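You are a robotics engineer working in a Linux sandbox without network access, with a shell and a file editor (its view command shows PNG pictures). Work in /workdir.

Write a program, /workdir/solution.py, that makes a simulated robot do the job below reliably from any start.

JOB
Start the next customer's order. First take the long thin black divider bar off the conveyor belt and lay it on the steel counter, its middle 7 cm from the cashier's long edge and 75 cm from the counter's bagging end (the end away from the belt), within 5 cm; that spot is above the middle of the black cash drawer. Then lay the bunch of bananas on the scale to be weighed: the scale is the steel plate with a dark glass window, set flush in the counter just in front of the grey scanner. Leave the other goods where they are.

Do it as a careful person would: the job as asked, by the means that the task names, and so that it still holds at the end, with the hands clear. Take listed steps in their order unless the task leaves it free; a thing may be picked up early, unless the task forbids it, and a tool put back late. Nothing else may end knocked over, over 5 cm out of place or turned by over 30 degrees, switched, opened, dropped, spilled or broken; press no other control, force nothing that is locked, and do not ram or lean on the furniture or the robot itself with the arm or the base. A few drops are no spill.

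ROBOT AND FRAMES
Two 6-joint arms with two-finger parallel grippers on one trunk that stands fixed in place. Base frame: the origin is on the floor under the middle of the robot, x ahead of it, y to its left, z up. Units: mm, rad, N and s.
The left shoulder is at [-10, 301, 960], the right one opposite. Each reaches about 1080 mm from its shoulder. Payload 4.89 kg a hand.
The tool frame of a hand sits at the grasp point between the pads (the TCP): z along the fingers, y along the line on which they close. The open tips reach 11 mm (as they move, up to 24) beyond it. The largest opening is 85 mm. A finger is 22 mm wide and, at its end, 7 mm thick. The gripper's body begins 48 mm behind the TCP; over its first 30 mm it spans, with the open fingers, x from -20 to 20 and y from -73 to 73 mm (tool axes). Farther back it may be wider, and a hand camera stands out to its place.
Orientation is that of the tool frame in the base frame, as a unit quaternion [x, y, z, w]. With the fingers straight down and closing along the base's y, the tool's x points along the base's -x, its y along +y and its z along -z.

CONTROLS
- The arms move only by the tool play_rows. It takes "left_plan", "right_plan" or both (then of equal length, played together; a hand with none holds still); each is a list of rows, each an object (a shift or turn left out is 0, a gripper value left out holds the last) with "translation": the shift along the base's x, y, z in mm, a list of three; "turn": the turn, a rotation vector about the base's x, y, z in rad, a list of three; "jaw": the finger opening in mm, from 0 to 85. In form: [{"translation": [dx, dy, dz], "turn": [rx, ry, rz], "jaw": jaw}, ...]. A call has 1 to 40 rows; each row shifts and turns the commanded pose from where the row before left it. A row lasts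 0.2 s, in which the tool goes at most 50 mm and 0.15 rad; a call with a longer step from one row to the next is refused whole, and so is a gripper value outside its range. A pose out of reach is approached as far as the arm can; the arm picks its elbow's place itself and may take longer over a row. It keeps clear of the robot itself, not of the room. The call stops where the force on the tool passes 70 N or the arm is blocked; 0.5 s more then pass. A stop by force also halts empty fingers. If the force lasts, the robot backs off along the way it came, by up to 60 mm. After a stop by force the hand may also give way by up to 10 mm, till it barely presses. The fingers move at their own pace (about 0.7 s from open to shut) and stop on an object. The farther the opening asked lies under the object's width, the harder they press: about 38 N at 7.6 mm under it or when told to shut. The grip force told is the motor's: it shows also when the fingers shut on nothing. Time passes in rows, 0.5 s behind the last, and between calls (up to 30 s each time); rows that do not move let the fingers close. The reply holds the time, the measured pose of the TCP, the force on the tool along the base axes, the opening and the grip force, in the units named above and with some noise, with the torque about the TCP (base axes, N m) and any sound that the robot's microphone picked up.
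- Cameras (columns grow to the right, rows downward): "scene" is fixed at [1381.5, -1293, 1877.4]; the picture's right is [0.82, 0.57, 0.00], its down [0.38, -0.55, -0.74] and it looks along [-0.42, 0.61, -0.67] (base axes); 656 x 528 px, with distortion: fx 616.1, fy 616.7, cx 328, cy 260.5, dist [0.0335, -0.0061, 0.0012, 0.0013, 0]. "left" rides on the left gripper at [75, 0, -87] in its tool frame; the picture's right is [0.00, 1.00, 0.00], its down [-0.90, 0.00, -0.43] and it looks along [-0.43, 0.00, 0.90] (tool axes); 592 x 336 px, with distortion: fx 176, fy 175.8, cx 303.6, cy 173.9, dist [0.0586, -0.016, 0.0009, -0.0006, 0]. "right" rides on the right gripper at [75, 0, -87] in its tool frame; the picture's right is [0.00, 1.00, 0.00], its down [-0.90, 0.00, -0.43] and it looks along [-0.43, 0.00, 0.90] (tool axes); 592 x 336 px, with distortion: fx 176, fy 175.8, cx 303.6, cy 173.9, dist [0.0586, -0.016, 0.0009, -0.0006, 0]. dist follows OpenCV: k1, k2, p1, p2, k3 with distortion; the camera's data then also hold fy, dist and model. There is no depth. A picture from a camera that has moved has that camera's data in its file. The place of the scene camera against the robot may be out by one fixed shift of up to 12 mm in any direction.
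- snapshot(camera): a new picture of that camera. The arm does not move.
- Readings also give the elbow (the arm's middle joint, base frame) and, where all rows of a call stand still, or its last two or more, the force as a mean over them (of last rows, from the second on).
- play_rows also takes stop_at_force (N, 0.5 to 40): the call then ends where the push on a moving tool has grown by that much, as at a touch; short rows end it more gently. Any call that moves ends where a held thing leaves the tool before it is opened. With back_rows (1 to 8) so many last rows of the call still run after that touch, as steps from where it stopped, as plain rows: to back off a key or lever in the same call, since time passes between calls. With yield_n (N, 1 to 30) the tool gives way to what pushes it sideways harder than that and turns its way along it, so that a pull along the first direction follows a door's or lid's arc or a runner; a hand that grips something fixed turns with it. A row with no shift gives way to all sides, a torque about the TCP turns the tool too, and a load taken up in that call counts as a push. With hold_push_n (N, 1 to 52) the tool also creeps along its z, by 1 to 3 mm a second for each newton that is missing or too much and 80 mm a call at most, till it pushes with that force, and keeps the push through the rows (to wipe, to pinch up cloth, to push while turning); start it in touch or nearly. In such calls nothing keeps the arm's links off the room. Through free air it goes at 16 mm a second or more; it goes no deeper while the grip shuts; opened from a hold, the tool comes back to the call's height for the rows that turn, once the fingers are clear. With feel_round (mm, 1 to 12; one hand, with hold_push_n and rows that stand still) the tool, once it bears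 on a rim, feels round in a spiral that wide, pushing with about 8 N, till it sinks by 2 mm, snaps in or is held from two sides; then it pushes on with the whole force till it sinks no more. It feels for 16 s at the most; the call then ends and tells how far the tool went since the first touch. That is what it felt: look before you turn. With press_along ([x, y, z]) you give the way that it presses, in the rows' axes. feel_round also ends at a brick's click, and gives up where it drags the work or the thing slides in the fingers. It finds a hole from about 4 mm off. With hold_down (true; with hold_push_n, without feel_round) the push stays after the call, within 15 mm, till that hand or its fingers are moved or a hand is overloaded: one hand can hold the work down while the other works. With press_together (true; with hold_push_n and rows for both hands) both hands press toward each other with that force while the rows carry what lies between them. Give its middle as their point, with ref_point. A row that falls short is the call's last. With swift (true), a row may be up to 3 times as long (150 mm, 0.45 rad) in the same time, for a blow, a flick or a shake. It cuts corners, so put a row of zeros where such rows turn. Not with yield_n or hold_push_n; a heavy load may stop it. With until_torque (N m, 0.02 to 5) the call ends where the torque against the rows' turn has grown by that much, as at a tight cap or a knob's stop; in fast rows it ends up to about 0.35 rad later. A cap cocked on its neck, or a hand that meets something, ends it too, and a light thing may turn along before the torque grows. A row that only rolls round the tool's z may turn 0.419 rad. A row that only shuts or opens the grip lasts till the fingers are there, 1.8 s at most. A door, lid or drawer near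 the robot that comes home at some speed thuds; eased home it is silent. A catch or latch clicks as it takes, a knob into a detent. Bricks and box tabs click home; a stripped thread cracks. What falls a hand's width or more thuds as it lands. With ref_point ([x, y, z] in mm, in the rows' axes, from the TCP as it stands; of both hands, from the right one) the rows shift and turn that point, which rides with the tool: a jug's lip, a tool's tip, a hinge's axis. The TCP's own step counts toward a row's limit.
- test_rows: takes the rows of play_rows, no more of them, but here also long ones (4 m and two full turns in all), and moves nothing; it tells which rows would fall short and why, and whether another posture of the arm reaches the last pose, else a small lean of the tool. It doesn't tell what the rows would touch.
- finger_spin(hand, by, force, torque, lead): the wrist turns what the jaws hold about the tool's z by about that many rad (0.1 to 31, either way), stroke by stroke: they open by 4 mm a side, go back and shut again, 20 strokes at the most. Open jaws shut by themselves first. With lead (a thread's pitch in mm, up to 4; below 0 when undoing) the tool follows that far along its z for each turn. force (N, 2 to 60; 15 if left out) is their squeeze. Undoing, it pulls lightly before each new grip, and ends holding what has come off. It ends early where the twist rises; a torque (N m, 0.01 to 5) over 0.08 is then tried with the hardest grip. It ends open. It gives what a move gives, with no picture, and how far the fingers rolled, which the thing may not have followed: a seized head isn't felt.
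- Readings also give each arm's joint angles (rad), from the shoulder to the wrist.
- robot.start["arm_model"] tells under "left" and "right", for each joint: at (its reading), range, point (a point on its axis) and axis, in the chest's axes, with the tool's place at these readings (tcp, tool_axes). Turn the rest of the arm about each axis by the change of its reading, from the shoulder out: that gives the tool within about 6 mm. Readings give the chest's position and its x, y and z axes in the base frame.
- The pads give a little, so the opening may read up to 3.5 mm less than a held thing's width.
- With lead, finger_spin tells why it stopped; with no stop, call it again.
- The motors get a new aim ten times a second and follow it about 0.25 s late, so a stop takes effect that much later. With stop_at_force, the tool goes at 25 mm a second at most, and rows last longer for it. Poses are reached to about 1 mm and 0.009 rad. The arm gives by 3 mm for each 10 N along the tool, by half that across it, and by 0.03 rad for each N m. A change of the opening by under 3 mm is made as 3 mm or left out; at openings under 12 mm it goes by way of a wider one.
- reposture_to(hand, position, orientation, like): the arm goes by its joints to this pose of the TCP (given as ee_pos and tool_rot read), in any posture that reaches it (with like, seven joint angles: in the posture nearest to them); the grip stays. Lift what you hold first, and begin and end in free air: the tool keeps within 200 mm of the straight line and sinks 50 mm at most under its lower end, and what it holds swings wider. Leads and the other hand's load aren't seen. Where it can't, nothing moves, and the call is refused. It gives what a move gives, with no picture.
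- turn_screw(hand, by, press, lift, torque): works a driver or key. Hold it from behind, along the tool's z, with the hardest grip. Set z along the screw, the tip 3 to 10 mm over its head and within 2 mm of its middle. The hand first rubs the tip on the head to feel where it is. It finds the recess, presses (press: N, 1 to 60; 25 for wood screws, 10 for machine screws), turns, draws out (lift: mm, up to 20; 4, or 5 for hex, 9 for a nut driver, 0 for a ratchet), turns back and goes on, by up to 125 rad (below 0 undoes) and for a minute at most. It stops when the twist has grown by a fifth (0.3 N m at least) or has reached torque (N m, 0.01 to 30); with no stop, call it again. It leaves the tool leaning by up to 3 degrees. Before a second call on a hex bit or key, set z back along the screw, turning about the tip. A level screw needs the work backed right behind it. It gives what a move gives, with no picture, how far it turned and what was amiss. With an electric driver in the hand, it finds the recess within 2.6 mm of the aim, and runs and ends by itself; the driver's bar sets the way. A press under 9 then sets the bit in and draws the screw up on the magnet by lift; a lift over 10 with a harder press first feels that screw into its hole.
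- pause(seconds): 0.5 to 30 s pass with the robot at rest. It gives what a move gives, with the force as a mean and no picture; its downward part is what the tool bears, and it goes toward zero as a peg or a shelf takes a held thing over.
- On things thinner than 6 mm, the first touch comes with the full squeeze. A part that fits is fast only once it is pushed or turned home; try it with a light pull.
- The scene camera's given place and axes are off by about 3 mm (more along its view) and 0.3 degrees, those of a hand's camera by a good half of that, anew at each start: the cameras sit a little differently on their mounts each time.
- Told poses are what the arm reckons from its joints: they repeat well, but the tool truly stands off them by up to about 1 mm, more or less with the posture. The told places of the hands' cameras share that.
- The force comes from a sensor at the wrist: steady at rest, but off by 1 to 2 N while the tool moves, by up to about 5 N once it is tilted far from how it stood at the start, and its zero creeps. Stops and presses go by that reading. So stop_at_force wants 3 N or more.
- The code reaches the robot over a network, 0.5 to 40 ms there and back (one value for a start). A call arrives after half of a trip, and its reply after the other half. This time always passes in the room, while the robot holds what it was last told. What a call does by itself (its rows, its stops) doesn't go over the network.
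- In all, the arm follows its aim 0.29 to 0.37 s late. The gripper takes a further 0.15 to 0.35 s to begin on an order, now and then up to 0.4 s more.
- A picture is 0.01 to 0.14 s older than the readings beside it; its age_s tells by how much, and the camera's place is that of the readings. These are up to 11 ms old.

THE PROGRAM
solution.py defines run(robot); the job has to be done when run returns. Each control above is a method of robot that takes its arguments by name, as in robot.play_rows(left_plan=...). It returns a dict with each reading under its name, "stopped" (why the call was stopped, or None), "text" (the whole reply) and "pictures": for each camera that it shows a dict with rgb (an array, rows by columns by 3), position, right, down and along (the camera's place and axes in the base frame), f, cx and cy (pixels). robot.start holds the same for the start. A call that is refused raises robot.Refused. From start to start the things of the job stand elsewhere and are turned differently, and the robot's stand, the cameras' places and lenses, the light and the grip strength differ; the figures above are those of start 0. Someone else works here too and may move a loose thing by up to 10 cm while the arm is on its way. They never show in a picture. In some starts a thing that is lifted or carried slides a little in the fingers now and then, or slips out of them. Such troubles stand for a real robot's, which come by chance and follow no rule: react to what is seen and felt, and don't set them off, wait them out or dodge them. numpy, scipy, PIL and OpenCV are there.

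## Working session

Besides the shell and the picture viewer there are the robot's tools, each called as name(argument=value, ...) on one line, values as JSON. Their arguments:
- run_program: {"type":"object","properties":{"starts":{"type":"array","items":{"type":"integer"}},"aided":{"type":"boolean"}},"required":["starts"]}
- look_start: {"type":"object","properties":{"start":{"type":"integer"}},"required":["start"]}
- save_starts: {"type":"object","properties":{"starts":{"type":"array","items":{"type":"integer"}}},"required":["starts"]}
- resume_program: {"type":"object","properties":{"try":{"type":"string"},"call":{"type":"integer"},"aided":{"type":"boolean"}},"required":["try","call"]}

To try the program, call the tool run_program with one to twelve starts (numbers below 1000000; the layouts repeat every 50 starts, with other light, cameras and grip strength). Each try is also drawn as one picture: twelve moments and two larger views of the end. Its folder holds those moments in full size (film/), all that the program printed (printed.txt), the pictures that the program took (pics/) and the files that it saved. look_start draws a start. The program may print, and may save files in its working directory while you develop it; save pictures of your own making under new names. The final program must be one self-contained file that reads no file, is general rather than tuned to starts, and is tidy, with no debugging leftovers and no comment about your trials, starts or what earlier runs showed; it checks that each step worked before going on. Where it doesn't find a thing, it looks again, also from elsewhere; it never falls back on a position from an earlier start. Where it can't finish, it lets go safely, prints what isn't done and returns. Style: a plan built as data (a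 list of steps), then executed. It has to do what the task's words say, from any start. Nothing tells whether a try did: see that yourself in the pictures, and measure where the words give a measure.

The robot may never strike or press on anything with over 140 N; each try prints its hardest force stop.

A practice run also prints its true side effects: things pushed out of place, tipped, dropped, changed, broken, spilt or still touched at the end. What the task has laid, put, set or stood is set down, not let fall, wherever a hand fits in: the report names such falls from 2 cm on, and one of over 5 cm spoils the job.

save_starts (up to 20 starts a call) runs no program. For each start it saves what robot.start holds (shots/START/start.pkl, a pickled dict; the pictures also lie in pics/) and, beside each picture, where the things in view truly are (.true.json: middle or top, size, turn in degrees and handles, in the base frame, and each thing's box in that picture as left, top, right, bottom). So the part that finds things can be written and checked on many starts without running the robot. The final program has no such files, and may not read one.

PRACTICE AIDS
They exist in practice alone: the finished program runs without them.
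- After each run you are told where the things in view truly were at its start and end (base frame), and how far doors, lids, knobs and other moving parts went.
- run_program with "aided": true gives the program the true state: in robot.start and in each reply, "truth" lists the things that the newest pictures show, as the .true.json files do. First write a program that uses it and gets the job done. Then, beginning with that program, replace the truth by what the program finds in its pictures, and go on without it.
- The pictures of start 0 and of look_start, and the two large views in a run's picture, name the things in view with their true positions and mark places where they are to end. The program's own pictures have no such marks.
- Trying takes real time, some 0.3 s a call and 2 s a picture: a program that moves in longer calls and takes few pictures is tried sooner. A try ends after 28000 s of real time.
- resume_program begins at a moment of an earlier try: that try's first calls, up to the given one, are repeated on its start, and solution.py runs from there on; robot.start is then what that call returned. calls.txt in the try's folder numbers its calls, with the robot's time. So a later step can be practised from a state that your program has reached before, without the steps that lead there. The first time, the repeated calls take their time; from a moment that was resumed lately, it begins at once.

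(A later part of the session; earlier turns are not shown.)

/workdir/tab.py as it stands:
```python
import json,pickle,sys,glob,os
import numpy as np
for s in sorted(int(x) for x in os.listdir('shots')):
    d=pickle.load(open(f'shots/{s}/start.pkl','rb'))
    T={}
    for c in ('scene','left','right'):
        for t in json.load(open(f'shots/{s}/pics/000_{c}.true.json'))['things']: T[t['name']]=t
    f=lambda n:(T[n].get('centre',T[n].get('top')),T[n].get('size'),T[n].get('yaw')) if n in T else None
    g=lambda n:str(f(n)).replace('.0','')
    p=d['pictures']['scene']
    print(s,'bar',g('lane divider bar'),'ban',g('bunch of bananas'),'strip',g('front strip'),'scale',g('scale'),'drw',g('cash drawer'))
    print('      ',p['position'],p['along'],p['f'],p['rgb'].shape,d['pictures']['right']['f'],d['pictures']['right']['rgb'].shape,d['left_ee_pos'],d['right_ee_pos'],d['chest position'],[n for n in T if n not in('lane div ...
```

View /tmp/m0.png

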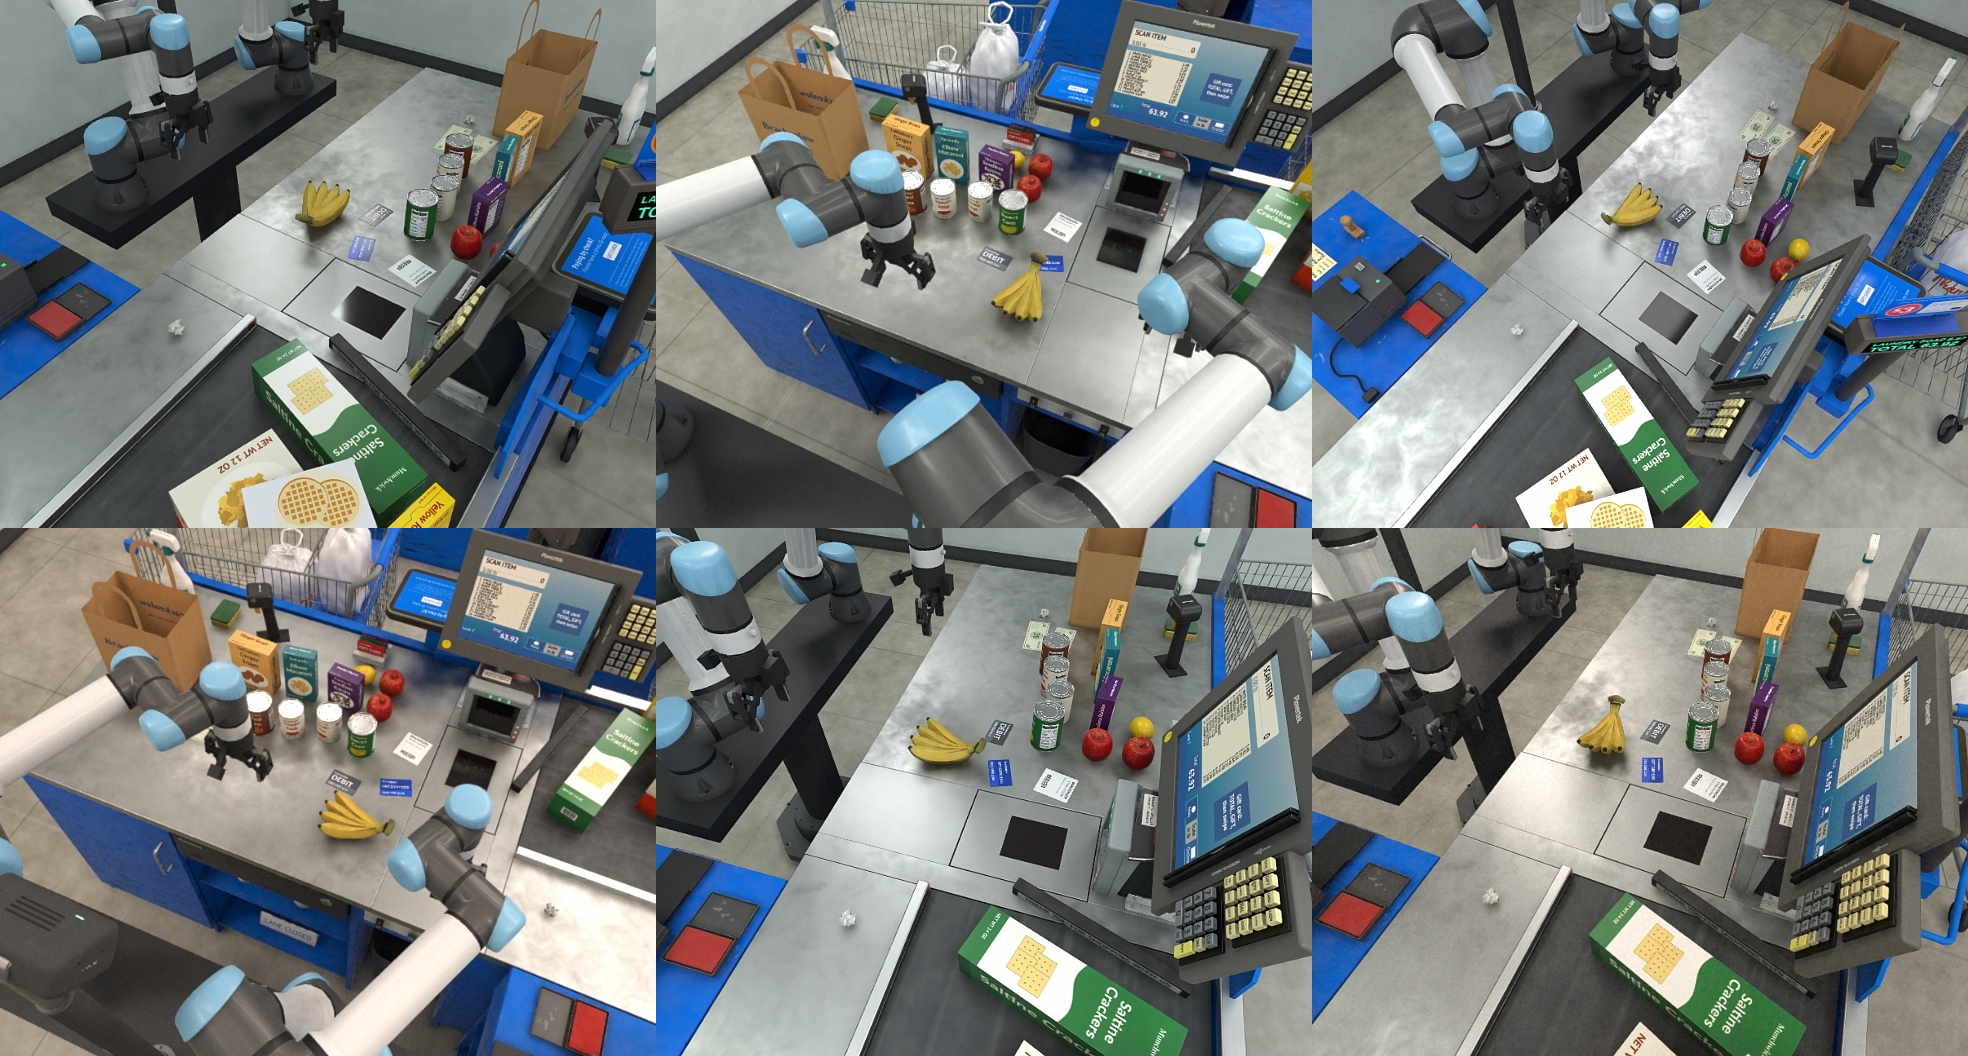

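View /tmp/m6.png

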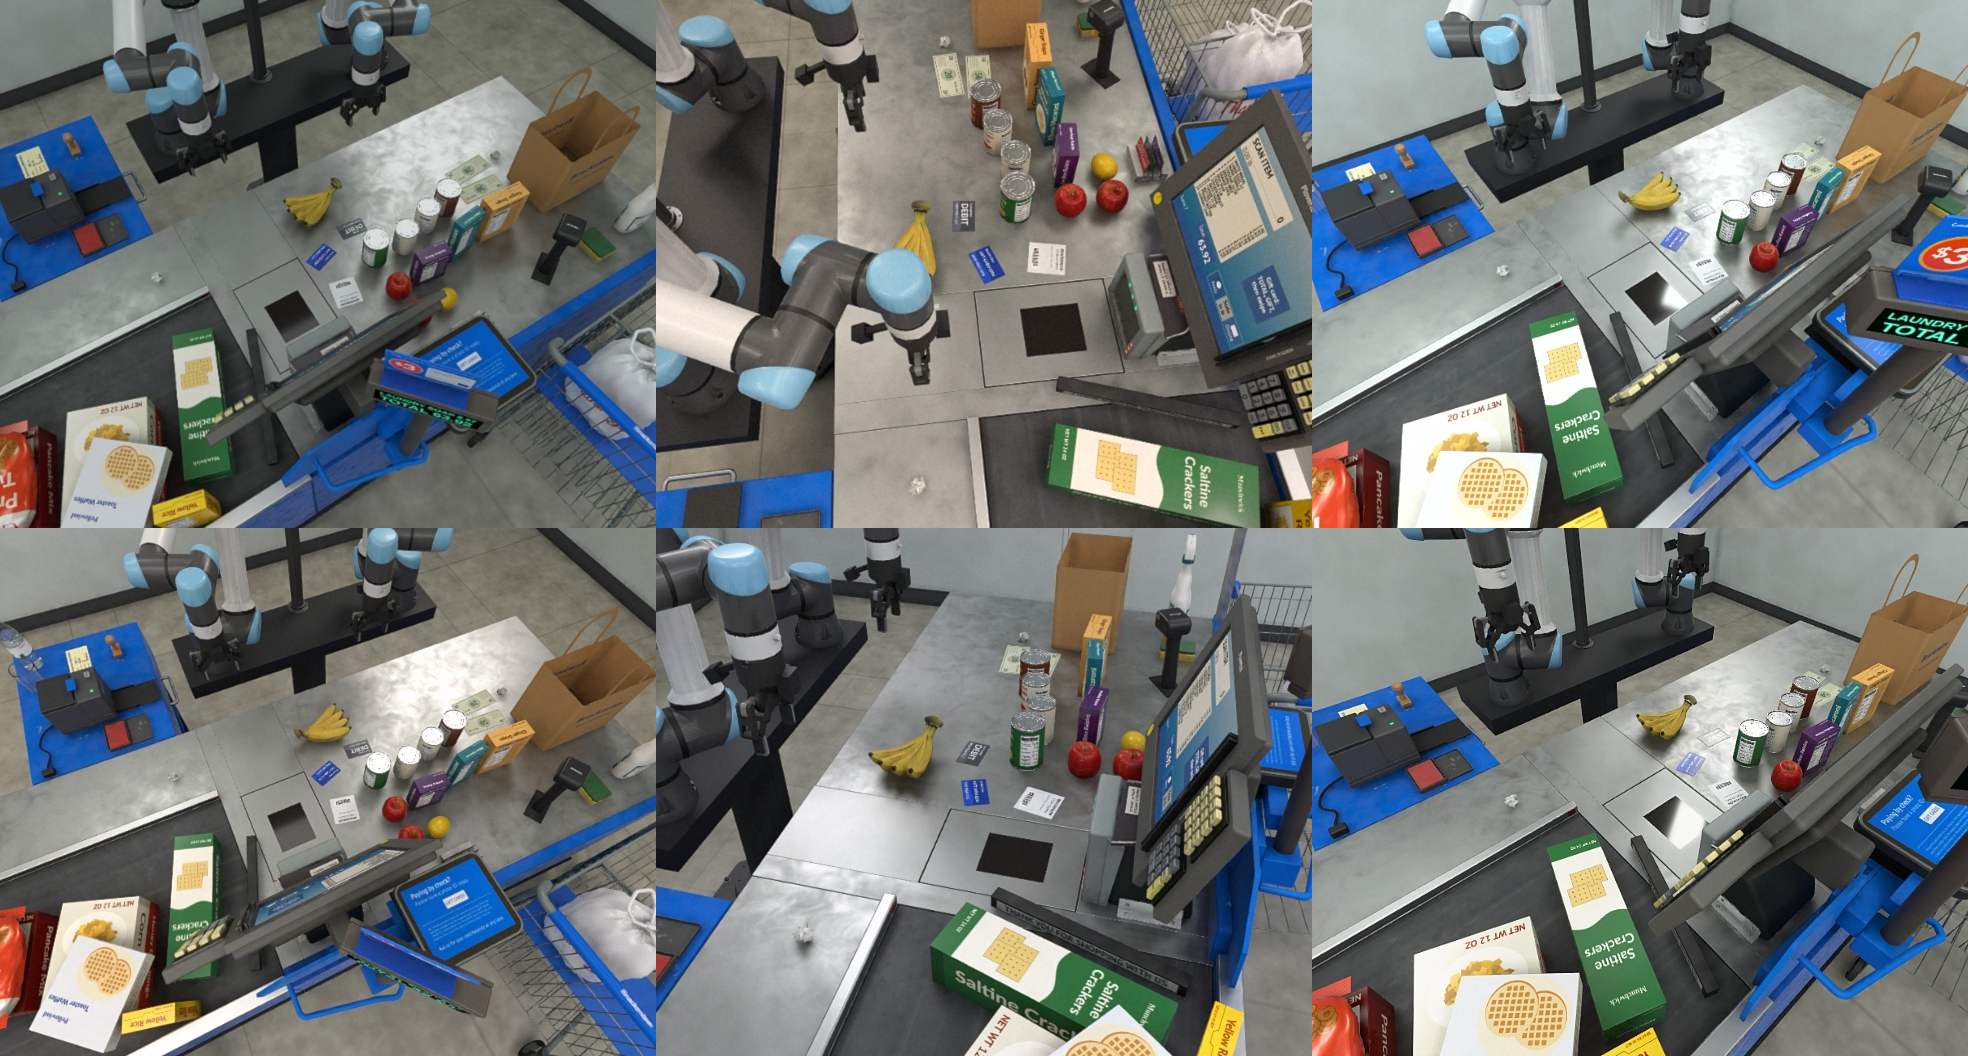

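View /tmp/m12.png

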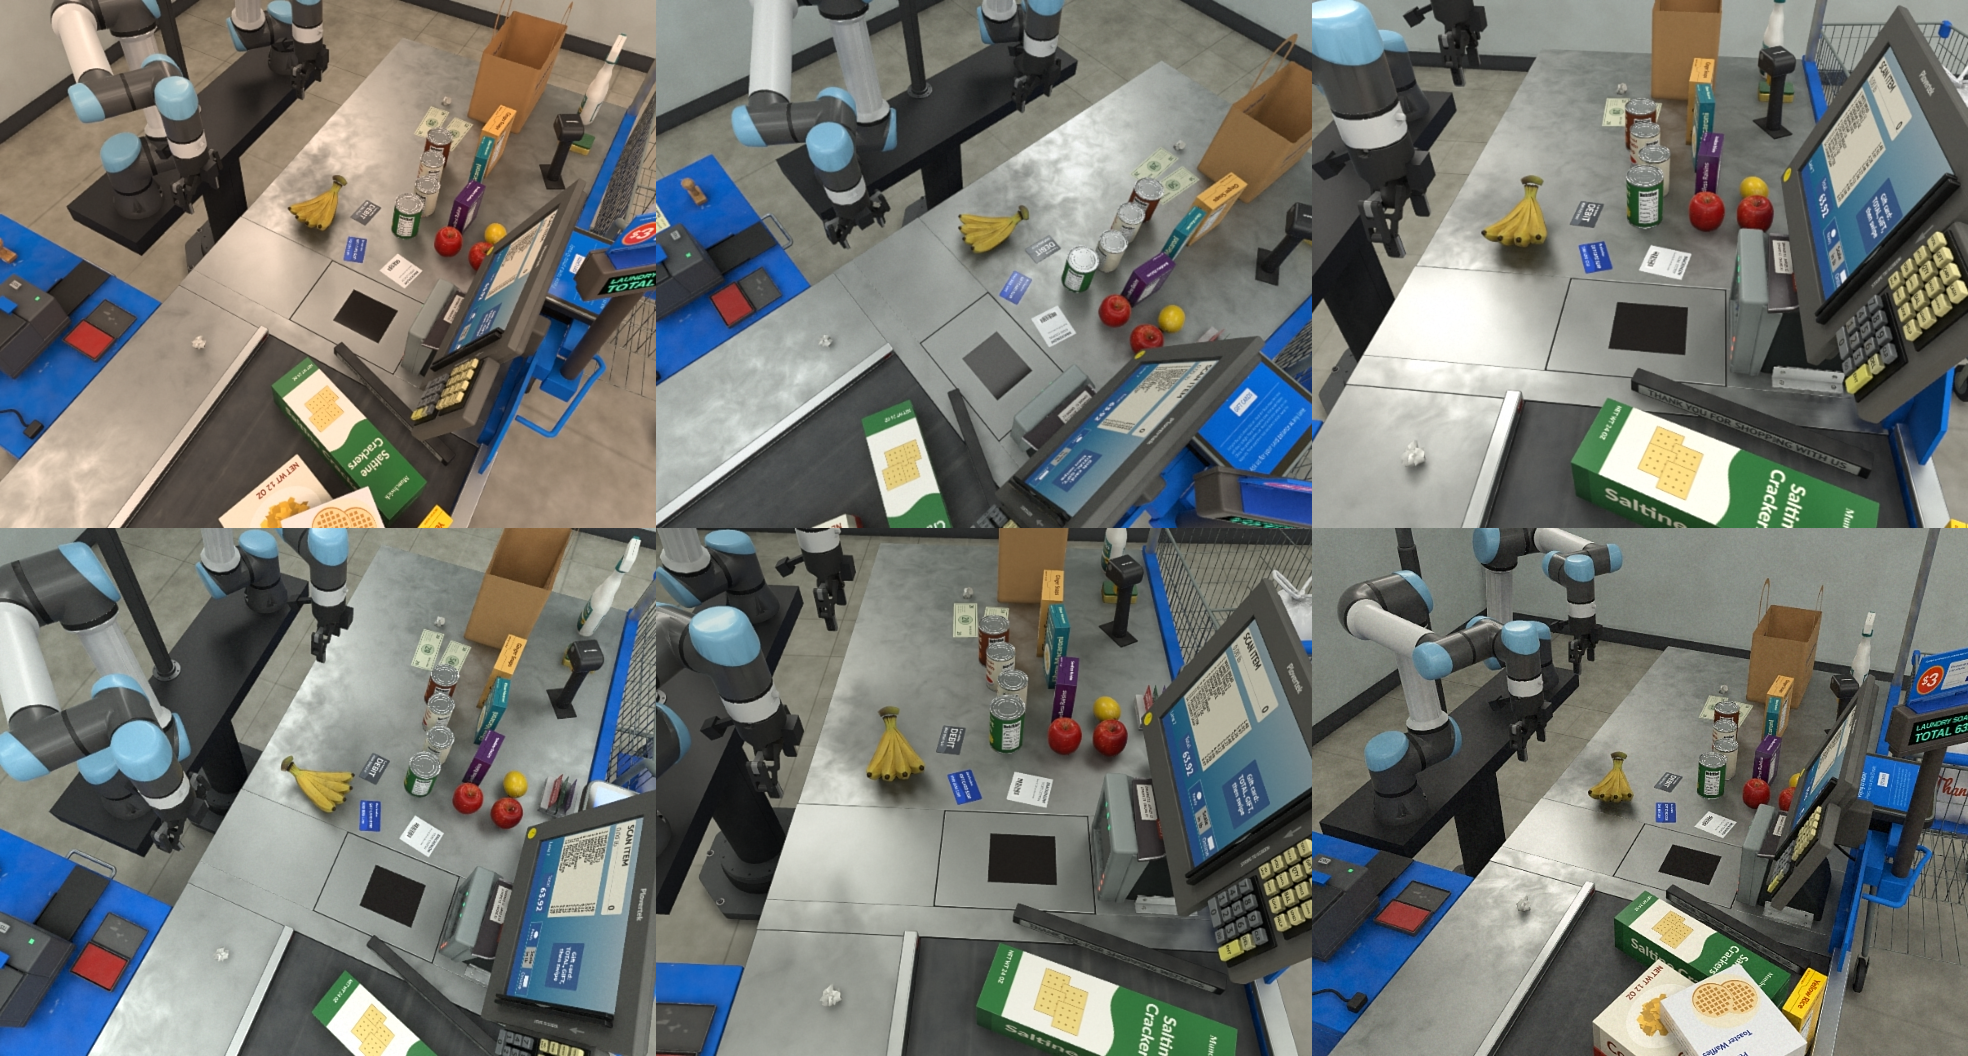

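```bash
ls /workdir
```

```text
pics
shots
start0
tab.py
```

```bash
mkdir -p /workdir/dev; cd /workdir; cat > dev/common.py <<'E'
import json,pickle,os,numpy as np,cv2
def load(s):
    d=pickle.load(open(f'/workdir/shots/{s}/start.pkl','rb'))
    T={}
    for c in ('scene','left','right'):
        for t in json.load(open(f'/workdir/shots/{s}/pics/000_{c}.true.json'))['things']: T[t['name']]=t
    return d,T
def origin(T):
    "counter frame: x=0 at the edge, y=0 at the bar's goal"
    s=T['scale']['top']; return np.array([s[0]-455,s[1]+417,0.])
def project(p,P):
    d=np.asarray(P,float)-p['position']
    z=d@p['along']; zz=np.maximum(z,1e-3); x=d@p['right']/zz; y=d@p['down']/zz
    k1,k2,p1,p2,k3=p['dist']; r=x*x+y*y
    g=1+k1*r+k2*r*r+k3*r**3
    u=(x*g+2*p1*x*y+p2*(r+2*x*x))*p['f']+p['cx']; v=(y*g+p1*(r+2*y*y)+2*p2*x*y)*p['fy']+p['cy']
    bad=(z<1)|(r>4.2)
    return np.stack([np.where(bad,-1e4,u),np.where(bad,-1e4,v)],-1)
def ray(p,uv):
    K=np.array([[p['f'],0,p['cx']],[0,p['fy'],p['cy']],[0,0,1]])
    n=cv2.undistortPoints(np.array(uv,float).reshape(-1,1,2),K,np.array(p['dist'])).reshape(-1,2)
    return n[:,:1]*p['right']+n[:,1:]*p['down']+p['along']
def ortho(p,x0,x1,y0,y1,z=870,res=2,o=(0,0,0)):
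    X,Y=np.meshgrid(np.arange(x0,x1,res),np.arange(y1,y0,-res))
    uv=project(p,np.stack([X+o[0],Y+o[1],np.full(X.shape,z)],-1)).astype(np.float32)
    h,w=p['rgb'].shape[:2]
    ok=(uv[...,0]>=0)&(uv[...,0]<w-1)&(uv[...,1]>=0)&(uv[...,1]<h-1)
    return cv2.remap(p['rgb'],uv[...,0],uv[...,1],cv2.INTER_LINEAR),ok
def loadpic(path):
    p=json.load(open(path.replace('.png','.json')))
    for k in ('position','right','down','along','dist'): p[k]=np.array(p[k],float)
    p['rgb']=cv2.imread(path)[...,::-1].copy(); return p
def save(n,im): cv2.imwrite(n,np.ascontiguousarray(im[...,::-1]) if im.ndim==3 else im)
E
cat > dev/map.py <<'E'
from common import *
ims=[]
for s in range(20):
    d,T=load(s); im,ok=ortho(d['pictures']['scene'],-200,1100,-1100,900,o=origin(T))
    im=im.astype(float); im[~ok]=np.nan; ims.append(im)
m=np.nan_to_num(np.nanmedian(ims,0)).astype(np.uint8).copy()
for x in range(-200,1100,100):
    cv2.line(m,((x+200)//2,0),((x+200)//2,8),(255,255,0)); cv2.putText(m,str(x),((x+200)//2-12,20),0,.35,(255,255,0))
for y in range(-1100,900,100):
    cv2.line(m,(0,(900-y)//2),(8,(900-y)//2),(255,255,0)); cv2.putText(m,str(y),(10,(900-y)//2+4),0,.35,(255,255,0))
    for x in range(-200,1100,100): cv2.circle(m,((x+200)//2,(900-y)//2),1,(255,0,0),-1)
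save('/tmp/map.png',m)
E
cd dev; python3 map.py 2>&1 | tail -1; python3 -c "import cv2,scipy,numpy;print(cv2.__version__,scipy.__version__,numpy.__version__)"
```

```text
  m=np.nan_to_num(np.nanmedian(ims,0)).astype(np.uint8).copy()
4.12.0 1.16.1 2.3.5
```

View /tmp/map.png

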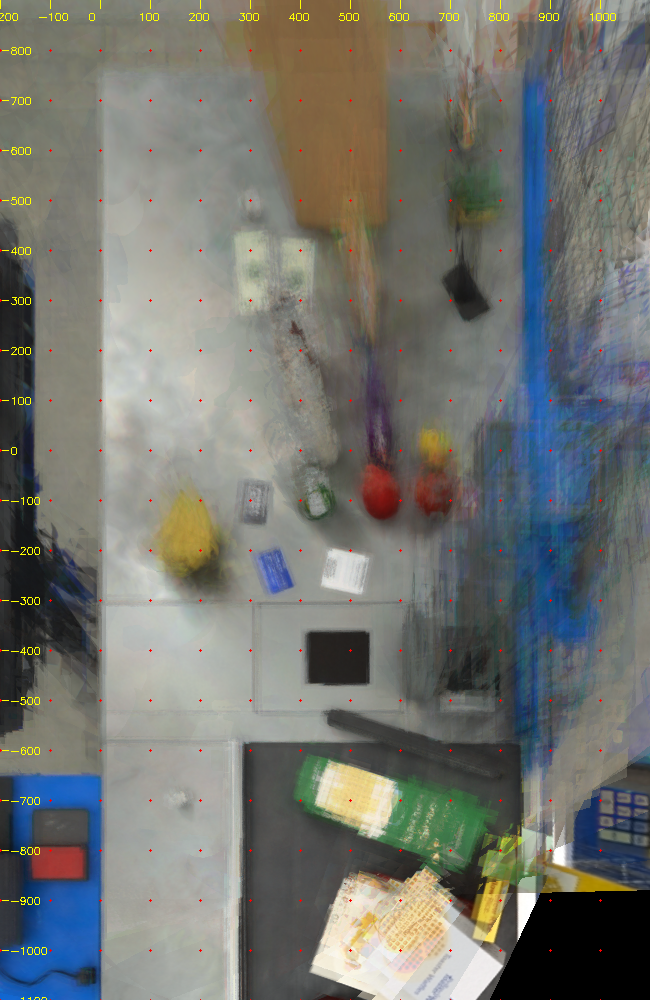

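```bash
cd /workdir/dev; cat > crop.py <<'E'
from common import *
def crop(s,x0,y0,w,h,k=3):
    d,T=load(s); im=cv2.resize(d['pictures']['scene']['rgb'][y0:y0+h,x0:x0+w],None,fx=k,fy=k,interpolation=cv2.INTER_CUBIC)
    for x in range((x0//20+1)*20,x0+w,20):
        cv2.putText(im,str(x),((x-x0)*k-10,10),0,.35,(255,0,255))
        for y in range((y0//20+1)*20,y0+h,20):
            cv2.circle(im,((x-x0)*k+1,(y-y0)*k+1),1,(255,0,255),-1); cv2.putText(im,str(y),(0,(y-y0)*k+4),0,.35,(255,0,255))
    return im
save('/tmp/c.png',np.hstack([crop(1,376,0,280,330),crop(4,276,198,380,330)]))
E
python3 crop.py
```

```text
(no output)
```

View /tmp/c.png

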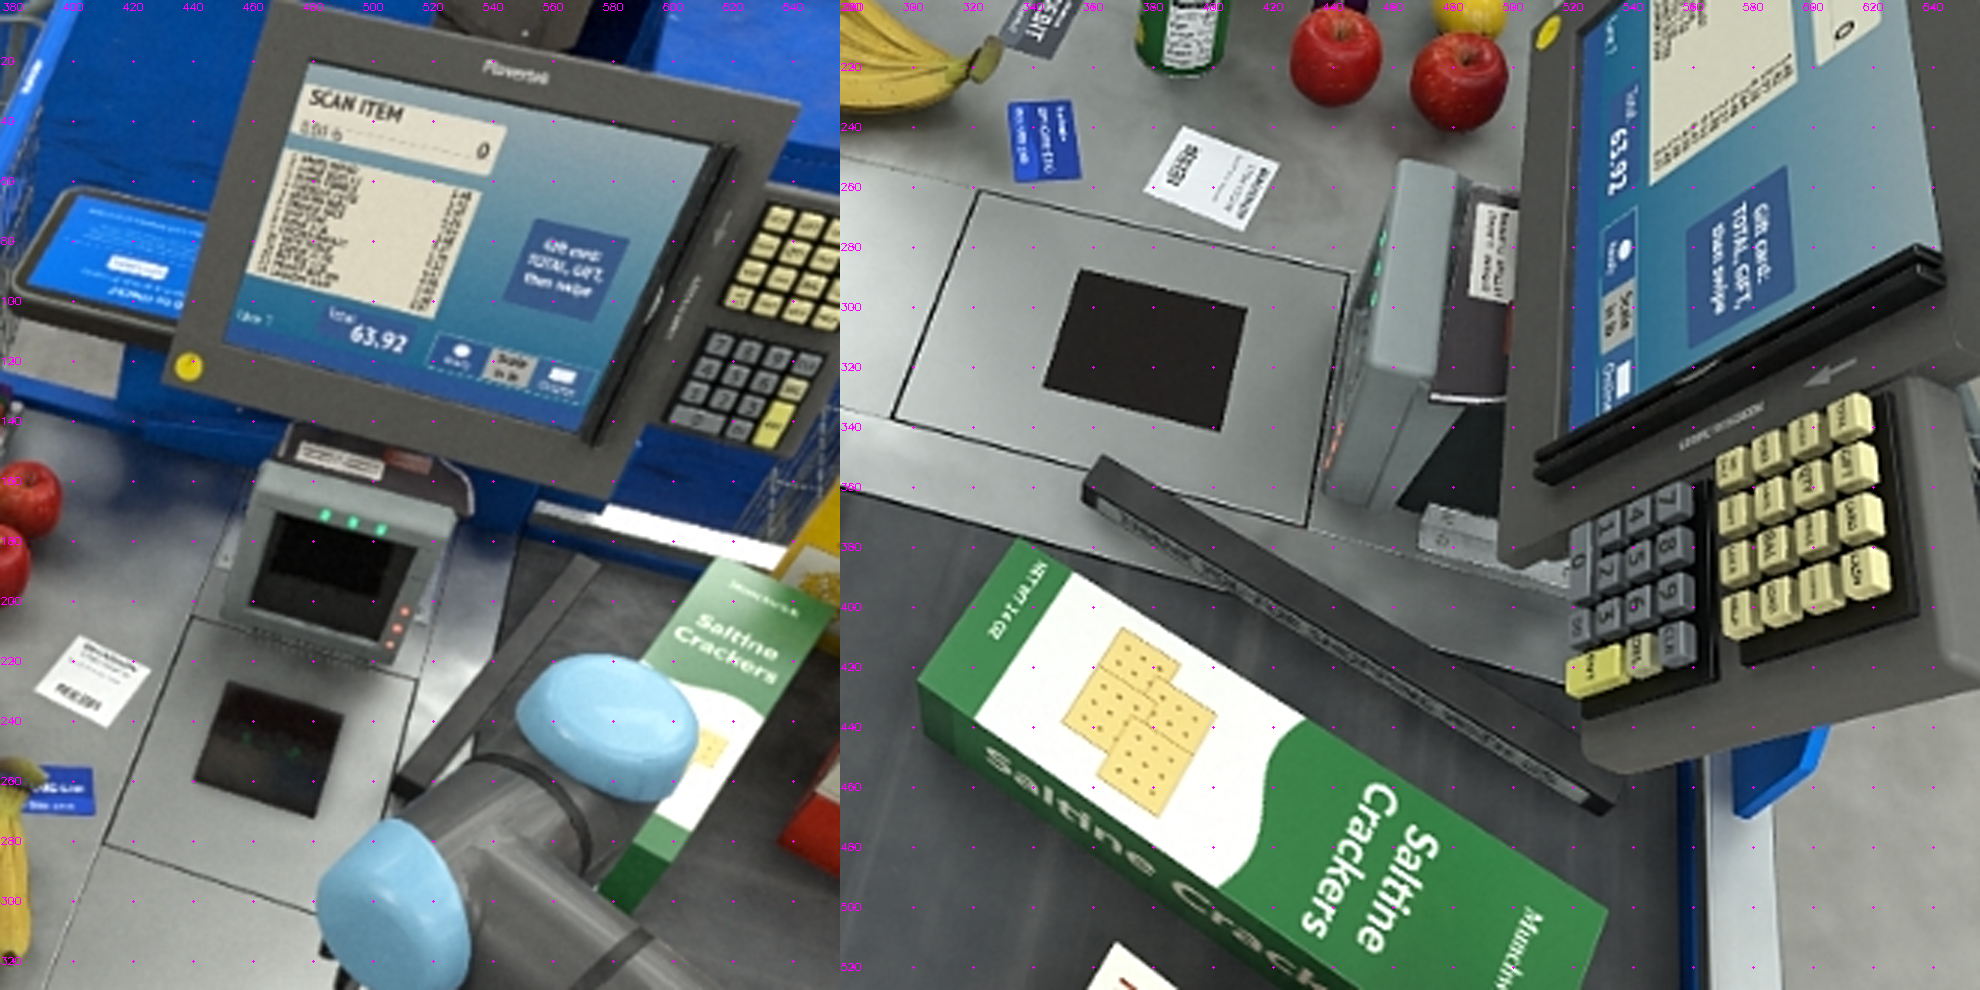

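```bash
cd /workdir/dev; cat > tri.py <<'E'
from common import *
d1,T1=load(1); d4,T4=load(4)
def tri(a,b):
    A=np.zeros((3,3));B=np.zeros(3)
    obs=[(d1['pictures']['scene'],(376+(a[0]-1)/3,(a[1]-1)/3)),(d4['pictures']['scene'],(276+(b[0]-841)/3,198+(b[1]-1)/3))]
    for p,uv in obs:
        r=ray(p,uv)[0]; r/=np.linalg.norm(r); M=np.eye(3)-np.outer(r,r); A+=M; B+=M@p['position']
    P=np.linalg.solve(A,B); return (P-origin(T1)).round(),[np.linalg.norm(project(p,P)-uv).round(1) for p,uv in obs]
for n,a,b in [('sticker',(188,367),(1546,32)),('mon low right',(609,499),(1500,560)),('enter key',(768,425),(1594,668)),('scanner top left',(262,475),(1400,162)),('scanner top right',(448,530),(1372,370)),('box far top',(722,558),(1608,910)),('box near top',(632,832),(1024,537)),('bar near top',(397,775),(1105,456)),('bar far top',(602,567),(1610,803)),('win',(229,681),(1248,307)),('win',(314,818),(1043,386)),('plate',(104,843),(980,190)),('plate',(418,680),(1307,526))]:
    print(n,*tri(a,b))
E
python3 tri.py
```

```text
sticker [ 687. -243. 1095.] [np.float64(1.3), np.float64(1.8)]
mon low right [ 690. -616. 1066.] [np.float64(1.0), np.float64(1.6)]
enter key [ 714. -701. 1152.] [np.float64(1.6), np.float64(2.9)]
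scanner top left [ 615. -339. 1054.] [np.float64(3.2), np.float64(4.3)]
scanner top right [ 617. -501. 1047.] [np.float64(2.6), np.float64(3.8)]
box far top [ 775. -742.  970.] [np.float64(0.3), np.float64(0.5)]
box near top [ 424. -669.  995.] [np.float64(13.0), np.float64(17.1)]
bar near top [ 467. -527.  902.] [np.float64(0.7), np.float64(0.9)]
bar far top [ 795. -661.  907.] [np.float64(1.1), np.float64(1.8)]
win [ 538. -363.  879.] [np.float64(0.6), np.float64(0.7)]
win [ 410. -472.  880.] [np.float64(0.9), np.float64(1.1)]
plate [ 314. -310.  877.] [np.float64(0.9), np.float64(0.9)]
plate [ 607. -527.  880.] [np.float64(0.9), np.float64(1.1)]
```

save_starts(starts=[20,21,22,23,24,25,26,27,28,29])

```text
shots/20: start.pkl, pics/000_scene.true.json, pics/000_right.true.json, pics/000_left.true.json
shots/21: start.pkl, pics/000_scene.true.json, pics/000_right.true.json, pics/000_left.true.json
shots/22: start.pkl, pics/000_scene.true.json, pics/000_right.true.json, pics/000_left.true.json
shots/23: start.pkl, pics/000_scene.true.json, pics/000_right.true.json, pics/000_left.true.json
shots/24: start.pkl, pics/000_scene.true.json, pics/000_right.true.json, pics/000_left.true.json
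shots/25: start.pkl, pics/000_scene.true.json, pics/000_right.true.json, pics/000_left.true.json
shots/26: start.pkl, pics/000_scene.true.json, pics/000_right.true.json, pics/000_left.true.json
shots/27: start.pkl, pics/000_scene.true.json, pics/000_right.true.json, pics/000_left.true.json
shots/28: start.pkl, pics/000_scene.true.json, pics/000_right.true.json, pics/000_left.true.json
shots/29: start.pkl, pics/000_scene.true.json, pics/000_right.true.json, pics/000_left.true.json
```

```bash
cd /workdir; python3 tab.py | tail -20 | cut -c1-230
```

```text
20 bar ([1038, -593, 884], [360, 28, 28], 162) ban ([595, -203, 903], [180, 123, 66], -70) strip ([535, 0, 870], [1100, 240], -90) scale ([860, -417, 870], [200, 270], -90) drw ([527, 6, 752], None, None)
       [1011.7 -957.3 1814.5] [-0.2116  0.5594 -0.8015] 458.5 (528, 656, 3) 176.0 (336, 592, 3) [471.5, 50.3, 1169.2] [517.1, -509.4, 1158.3] [0.0, 0.0, 960.0] ['crumpled receipt', 'grey bank card', 'baked beans can', 'tomato soup
21 bar ([988, -593, 884], [360, 28, 28], 162) ban ([549, -220, 903], [180, 123, 66], -179) strip ([485, 0, 870], [1100, 240], -90) scale ([810, -417, 870], [200, 270], -90) drw None
       [ 632.  -845.5 1974.5] [ 0.0771  0.5223 -0.8493] 537.1 (528, 656, 3) 176.0 (336, 592, 3) [559.7, -19.0, 1092.5] [468.5, -566.3, 1153.6] [0.0, 0.0, 959.8] ['grey bank card', 'tomato soup can', 'sweet corn can', 'crumpled rec
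22 bar ([1038, -643, 884], [360, 28, 28], 162) ban ([598, -266, 903], [180, 123, 66], -105) strip ([535, -50, 870], [1100, 240], -90) scale ([860, -467, 870], [200, 270], -90) drw None
       [1212.8 -855.8 1875.6] [-0.3897  0.3844 -0.8369] 398.9 (528, 656, 3) 176.0 (336, 592, 3) [556.4, -68.1, 1092.8] [555.0, -518.2, 1122.0] [0.1, -0.1, 960.0] ['grey bank card', 'crumpled receipt', 'tomato soup can', 'sweet cor
23 bar ([1038, -593, 884], [360, 28, 28], 162) ban ([617, -227, 903], [180, 123, 66], -6) strip ([535, 0, 870], [1100, 240], -90) scale ([860, -417, 870], [200, 270], -90) drw ([527, 6, 752], None, None)
       [1096.3 -967.2 2265.3] [-0.2589  0.4098 -0.8746] 543.6 (528, 656, 3) 176.0 (336, 592, 3) [472.8, -35.1, 1102.9] [494.3, -535.8, 1105.5] [0.0, 0.1, 959.8] ['crumpled receipt', 'grey bank card', 'ink pad', 'tomato soup can', 
24 bar ([988, -643, 884], [360, 28, 28], 162) ban ([560, -260, 903], [180, 123, 66], -90) strip ([485, -50, 870], [1100, 240], -90) scale ([810, -467, 870], [200, 270], -90) drw None
       [1191.  -806.2 1901.6] [-0.4106  0.3376 -0.847 ] 395.7 (528, 656, 3) 176.0 (336, 592, 3) [469.8, -64.6, 1131.5] [480.7, -555.9, 1078.2] [0.0, -0.0, 960.1] ['crumpled receipt', 'grey bank card', 'tomato soup can', 'sweet cor
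25 bar ([1038, -593, 884], [360, 28, 28], 162) ban ([609, -230, 903], [180, 123, 66], -90) strip ([535, 0, 870], [1100, 240], -90) scale ([860, -417, 870], [200, 270], -90) drw ([527, 6, 752], None, None)
       [ 1142.6 -1071.4  2165.2] [-0.3052  0.4695 -0.8285] 552.8 (528, 656, 3) 176.0 (336, 592, 3) [474.0, 22.2, 1133.9] [408.6, -501.1, 1176.7] [0.1, 0.0, 959.9] ['grey bank card', 'crumpled receipt', 'tomato soup can', 'baked be
26 bar ([1038, -593, 884], [360, 28, 28], 162) ban ([607, -227, 903], [180, 123, 66], 178) strip ([535, 0, 870], [1100, 240], -90) scale ([860, -417, 870], [200, 270], -90) drw None
       [1178.  -979.1 2228.7] [-0.318   0.4032 -0.8581] 533.8 (528, 656, 3) 176.0 (336, 592, 3) [560.1, 12.5, 1081.8] [531.4, -538.2, 1163.1] [-0.0, 0.1, 960.1] ['grey bank card', 'tomato soup can', 'crumpled receipt', 'baked bean
27 bar ([1088, -643, 884], [360, 28, 28], 162) ban ([660, -260, 903], [180, 123, 66], -90) strip ([585, -50, 870], [1100, 240], -90) scale ([910, -467, 870], [200, 270], -90) drw ([577, -44, 752], None, None)
       [  830.5 -1009.6  1864.9] [ 0.0131  0.5984 -0.8011] 566.4 (528, 656, 3) 176.0 (336, 592, 3) [473.7, -18.5, 1156.5] [547.3, -509.4, 1084.1] [0.1, -0.1, 960.2] ['crumpled receipt', 'blue gift card', 'scale platter', 'grey ban
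28 bar ([1038, -643, 884], [360, 28, 28], 162) ban ([605, -238, 903], [180, 123, 66], 86) strip ([535, -50, 870], [1100, 240], -90) scale ([860, -467, 870], [200, 270], -90) drw None
       [ 1041.5 -1081.2  1711.7] [-0.2022  0.652  -0.7308] 492.1 (528, 656, 3) 176.0 (336, 592, 3) [560.4, -11.1, 1085.2] [523.5, -488.9, 1111.0] [-0.0, -0.1, 960.2] ['grey bank card', 'tomato soup can', 'baked beans can', 'crumpl
29 bar ([1088, -593, 884], [360, 28, 28], 162) ban ([643, -208, 903], [180, 123, 66], -103) strip ([585, 0, 870], [1100, 240], -90) scale ([910, -417, 870], [200, 270], -90) drw ([577, 6, 752], None, None)
       [ 1077.8 -1023.5  1722.2] [-0.2065  0.6397 -0.7404] 483.3 (528, 656, 3) 176.0 (336, 592, 3) [472.9, 32.5, 1178.4] [538.1, -454.9, 1093.3] [-0.2, -0.1, 960.0] ['crumpled receipt', 'blue gift card', 'ink pad', 'scale platter'
```

```bash
cd /workdir; cat > dev/mini.py <<'E'
import numpy as np, pickle
from scipy.spatial.transform import Rotation as Rot
DOWN=Rot.from_quat([0,1,0,0])
def ori(yaw=0,tilt=0):
    return Rot.from_euler('z',yaw,degrees=True)*Rot.from_euler('y',-tilt,degrees=True)*DOWN
class A:
    def __init__(s,robot):
        s.r=robot; s.last=robot.start; s.T={}; s.upd(robot.start)
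    def upd(s,r):
        for t in (r.get('truth') or []):
            if isinstance(t,dict): s.T[t['name']]=t
        if 'right_ee_pos' in r: s.last=r
        return r
    def pose(s,h='right'): return np.array(s.last[h+'_ee_pos']),Rot.from_quat(s.last[h+'_tool_rot'])
    def go(s,p,R=None,jaw=None,h='right',step=40,ang=.12,**kw):
        p0,R0=s.pose(h); d=np.array(p,float)-p0; w=np.zeros(3) if R is None else (R*R0.inv()).as_rotvec()
        n=int(max(1,np.ceil(np.linalg.norm(d)/step),np.ceil(np.linalg.norm(w)/ang)))
        row={'translation':(d/n).tolist(),'turn':(w/n).tolist()}
        if jaw is not None: row['jaw']=jaw
        while n>0:
            r=s.upd(s.r.play_rows(**{h+'_plan':[row]*min(n,40)},**kw)); n-=40
            if r['stopped']: break
        s.show('go',h); return r
    def jaw(s,j,h='right'):
        r=s.upd(s.r.play_rows(**{h+'_plan':[{'jaw':j},{},{}]})); s.show('jaw',h); return r
    def pause(s,t=.6): s.upd(s.r.pause(seconds=t)); s.show('pause','right')
    def show(s,n,h):
        r=s.last; print(n,r['time_s'],r[h+'_ee_pos'],'F',r[h+'_force'],'M',r[h+'_moment'],'w',r[h+'_width'],r[h+'_grip_force'],'q',r[h+'_joint angles'],r['stopped'],list(r.get('pictures') or {}))
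    def snap(s,c='right'): return s.upd(s.r.snapshot(camera=c))
E
cat dev/mini.py > solution.py; cat >> solution.py <<'E'
def run(robot):
    print(str(robot.start['truth'])[:300])
    a=A(robot); T=a.T
    b=np.array(T['bunch of bananas']['centre']); yb=T['bunch of bananas']['yaw']; bar=np.array(T['lane divider bar']['centre']); sc=np.array(T['scale']['top'])
    r=a.go([480,560,1200],h='left'); print(r['text'],r.keys())
    r=a.snap('left'); print(r['text'],r.keys())
    a.go([b[0],b[1],1100],ori()); a.snap()
    a.go([b[0]+20,b[1],1000],ori()); a.snap()
    a.go([b[0]-110,b[1],970],ori(0,20)); a.snap()
    a.go([b[0],b[1],1000],ori(yb)); a.snap(); a.snap('scene')
    u=np.array([np.cos(np.radians(yb)),np.sin(np.radians(yb)),0])
    a.go(b+u*60+[0,0,80],ori(yb)); a.snap()
    a.go(b+[0,0,110],ori(0))
    a.go(b-u*60+[0,0,80],ori(yb+180)); a.snap()
    a.go(b+u*30+[0,0,80],ori(yb+180)); a.snap()
    a.go([700,-470,1100],ori()); a.snap()
    a.go([880,-500,1050],ori(-10,10)); a.snap()
    u=np.array([np.cos(np.radians(-18)),np.sin(np.radians(-18)),0])
    a.go(bar-u*150+[0,0,130],ori(-18,15)); a.snap()
    a.go(bar-u*70+[0,0,60],ori(-18,25),jaw=55); a.snap(); a.snap('scene')
    a.go(bar-u*55+[0,0,14],ori(-18,25),stop_at_force=8); a.snap(); a.pause()
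    a.jaw(0); a.snap(); a.snap('scene')
    a.go(bar-u*65+[0,0,44],ori(-18,25),step=10); a.pause(); a.snap(); a.snap('scene'); print(T['lane divider bar'])
    a.go(bar-u*300+[0,0,44],ori(-18,25),step=20); a.pause(); a.snap(); a.snap('scene'); print(T['lane divider bar'])
    a.go(bar-u*300+[0,0,5],ori(-18,25),stop_at_force=4); a.pause();a.jaw(60)
    a.go(bar-u*300+[0,0,120],ori(-18,25))
E
```

```text
(no output)
```

run_program(starts=[0], aided=true)

```text
start 0: the program ran to its end; ended at 49 s after 45 calls; force stops 0; side effects: none; picture: runs/003_start0/film.png
truly, at the start (base frame, mm): lane divider bar middle [1088.0, -643.0, 884.0], turned 162.0 degrees; front strip top [585.0, -50.0, 870.0], turned -90.0 degrees; bunch of bananas middle [648.0, -257.0, 903.0], turned -77.0 degrees; scale top [910.0, -467.0, 870.0], turned -90.0 degrees; belt switch middle [471.0, -468.0, 764.0], turned to -12.0 degrees (shut -12.0, open 12.0); till power switch middle [471.0, -382.0, 766.0], turned to 12.0 degrees (shut -12.0, open 12.0); lane light switch middle [471.0, -554.0, 766.0], turned to 12.0 degrees (shut -12.0, open 12.0); crumpled receipt middle [621.0, -750.0, 885.0], turned -90.0 degrees; cash drawer middle [577.0, -44.0, 752.0], slid to 0.0 (shut 0.0, open 310.0)
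truly, at the end (base frame, mm): lane divider bar middle [856.0, -567.0, 884.0], turned 162.0 degrees; front strip top [585.0, -50.0, 870.0], turned -90.0 degrees; bunch of bananas middle [648.0, -257.0, 903.0], turned -77.0 degrees; scale top [910.0, -467.0, 870.0], turned -90.0 degrees; scale platter middle [916.0, -467.0, 864.0], slid to 0.0 (shut 0.0, open 8.0); blue gift card middle [805.0, -295.0, 870.0], turned -70.0 degrees; crumpled receipt middle [621.0, -750.0, 885.0], turned -90.0 degrees; coupon slip middle [945.0, -295.0, 870.0], its own corners [[912.0, -248.0, 870.0], [895.0, -324.0, 870.0], [978.0, -342.0, 870.0], [995.0, -266.0, 870.0]], 100% lying open; cracker box middle [1046.0, -783.0, 915.0], turned -108.0 degrees; sweet corn can middle [890.0, -160.0, 925.0], turned -85.0 degrees; grey bank card middle [765.0, -160.0, 870.0], turned -96.0 degrees; number zero key middle [1167.0, -698.0, 1136.0], slid to -0.0 (shut 0.0, open 3.0); screen lead middle [1223.0, -426.0, 1019.0]; enter key middle [1172.0, -752.0, 1143.0], slid to -0.0 (shut 0.0, open 3.0)
truly, parts that move: belt switch turns from -12 (shut) to 12 (open) degrees: -12 at the start, -12 to -12 on the way, -12 at the end; till power switch turns from -12 (shut) to 12 (open) degrees: 12 at the start, 12 to 12 on the way, 12 at the end; lane light switch turns from -12 (shut) to 12 (open) degrees: 12 at the start, 12 to 12 on the way, 12 at the end; cash drawer slides from 0 (shut) to 310 (open) mm: 0 at the start, 0 to 0 on the way, 0 at the end; scale platter slides from 0 (shut) to 8 (open) mm: 0 at the start, 0 to 0 on the way, 0 at the end; cash drawer lock turns from -90 (shut) to 90 (open) degrees: 0 at the start, 0 to 0 on the way, 0 at the end; number zero key slides from 0 (shut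) to 3 (open) mm: -0 at the start, -0 to -0 on the way, -0 at the end; number seven key slides from 0 (shut) to 3 (open) mm: -0 at the start, -0 to -0 on the way, -0 at the end
 1.576, -0.286] None []
go 27.0 [880.2, -499.2, 1050.1] F [-0.5, 0.9, -0.3] M [-0.14, -0.08, -0.03] w 85.1 0.1 q [-0.264, 0.719, 0.0, 0.874, 1.768, 1.557, -0.089] None []
go 28.5 [944.7, -597.3, 1013.8] F [0.4, 1.8, 0.5] M [-0.26, 0.1, -0.06] w 85.1 0.1 q [-0.351, 0.929, 0.0, 0.627, 1.817, 1.555, -0.035] None []
go 29.9 [1022.4, -620.6, 944.0] F [0.0, 2.6, -0.2] M [-0.36, 0.0, -0.13] w 55.0 0.0 q [-0.346, 1.157, 0.0, 0.436, 2.026, 1.56, -0.03] None []
go 32.5 [1035.1, -626.1, 897.8] F [-0.5, 1.3, -0.2] M [-0.17, -0.05, -0.06] w 55.0 0.0 q [-0.347, 1.243, 0.0, 0.386, 2.066, 1.557, -0.021] None []
pause 33.7 [1035.0, -626.3, 897.9] F [-0.4, 1.5, 0.1] M [-0.19, -0.02, -0.07] w 55.0 0.1 q [-0.347, 1.243, 0.0, 0.386, 2.068, 1.557, -0.021] None []
jaw 35.4 [1034.9, -626.3, 898.0] F [-0.1, 1.5, 0.4] M [-0.2, -0.05, -0.03] w 28.2 38.1 q [-0.347, 1.241, 0.0, 0.389, 2.07, 1.557, -0.021] None []
go 37.0 [1026.0, -623.3, 927.5] F [0.1, 1.7, -1.7] M [-0.22, 0.04, -0.1] w 28.2 37.8 q [-0.347, 1.18, 0.0, 0.435, 2.049, 1.552, -0.03] None []
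pause 38.1 [1026.0, -623.3, 927.6] F [0.1, 2.1, -1.1] M [-0.27, 0.08, -0.12] w 28.2 37.7 q [-0.347, 1.176, 0.0, 0.443, 2.061, 1.557, -0.031] None []
{'name': 'lane divider bar', 'centre': [1079.0, -640.0, 914.0], 'size': [360.0, 28.0, 28.0], 'yaw': 163.0, 'tilt': 0, 'foot_top_z': [900.0, 928.0]}
go 41.2 [803.2, -550.3, 928.2] F [0.6, 1.6, -1.2] M [-0.2, 0.15, -0.08] w 28.2 38.4 q [-0.356, 0.552, 0.0, 1.6, 2.583, 1.555, -0.04] None []
pause 42.4 [803.3, -550.2, 927.9] F [0.6, 1.7, -1.0] M [-0.21, 0.16, -0.1] w 28.2 38.3 q [-0.356, 0.552, 0.0, 1.6, 2.583, 1.555, -0.04] None []
{'name': 'lane divider bar', 'centre': [856.0, -567.0, 913.0], 'size': [360.0, 28.0, 28.0], 'yaw': 163.0, 'tilt': 1, 'foot_top_z': [897.0, 929.0]}
go 44.6 [803.7, -550.3, 897.8] F [0.0, 2.6, 2.1] M [-0.21, 0.29, -0.13] w 28.2 38.0 q [-0.36, 0.592, 0.0, 1.632, 2.665, 1.548, -0.042] stopped in row 1 (right hand): the force on the tool changed by as much as was asked; the commanded pose now lies on the row's line, as far along as the tool got []
pause 45.8 [802.9, -550.2, 898.0] F [0.4, 1.9, -0.1] M [-0.27, 0.04, -0.1] w 28.2 38.3 q [-0.36, 0.59, 0.0, 1.637, 2.669, 1.548, -0.042] None []
jaw 47.7 [802.9, -550.2, 898.1] F [0.2, 1.9, 0.5] M [-0.23, 0.07, -0.1] w 60.2 0.1 q [-0.36, 0.59, 0.0, 1.635, 2.669, 1.548, -0.042] None []
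go 49.0 [802.6, -549.7, 1003.8] F [0.0, 1.2, -0.3] M [-0.15, 0.01, -0.08] w 60.2 0.1 q [-0.358, 0.464, 0.0, 1.52, 2.416, 1.555, -0.031] None []
```

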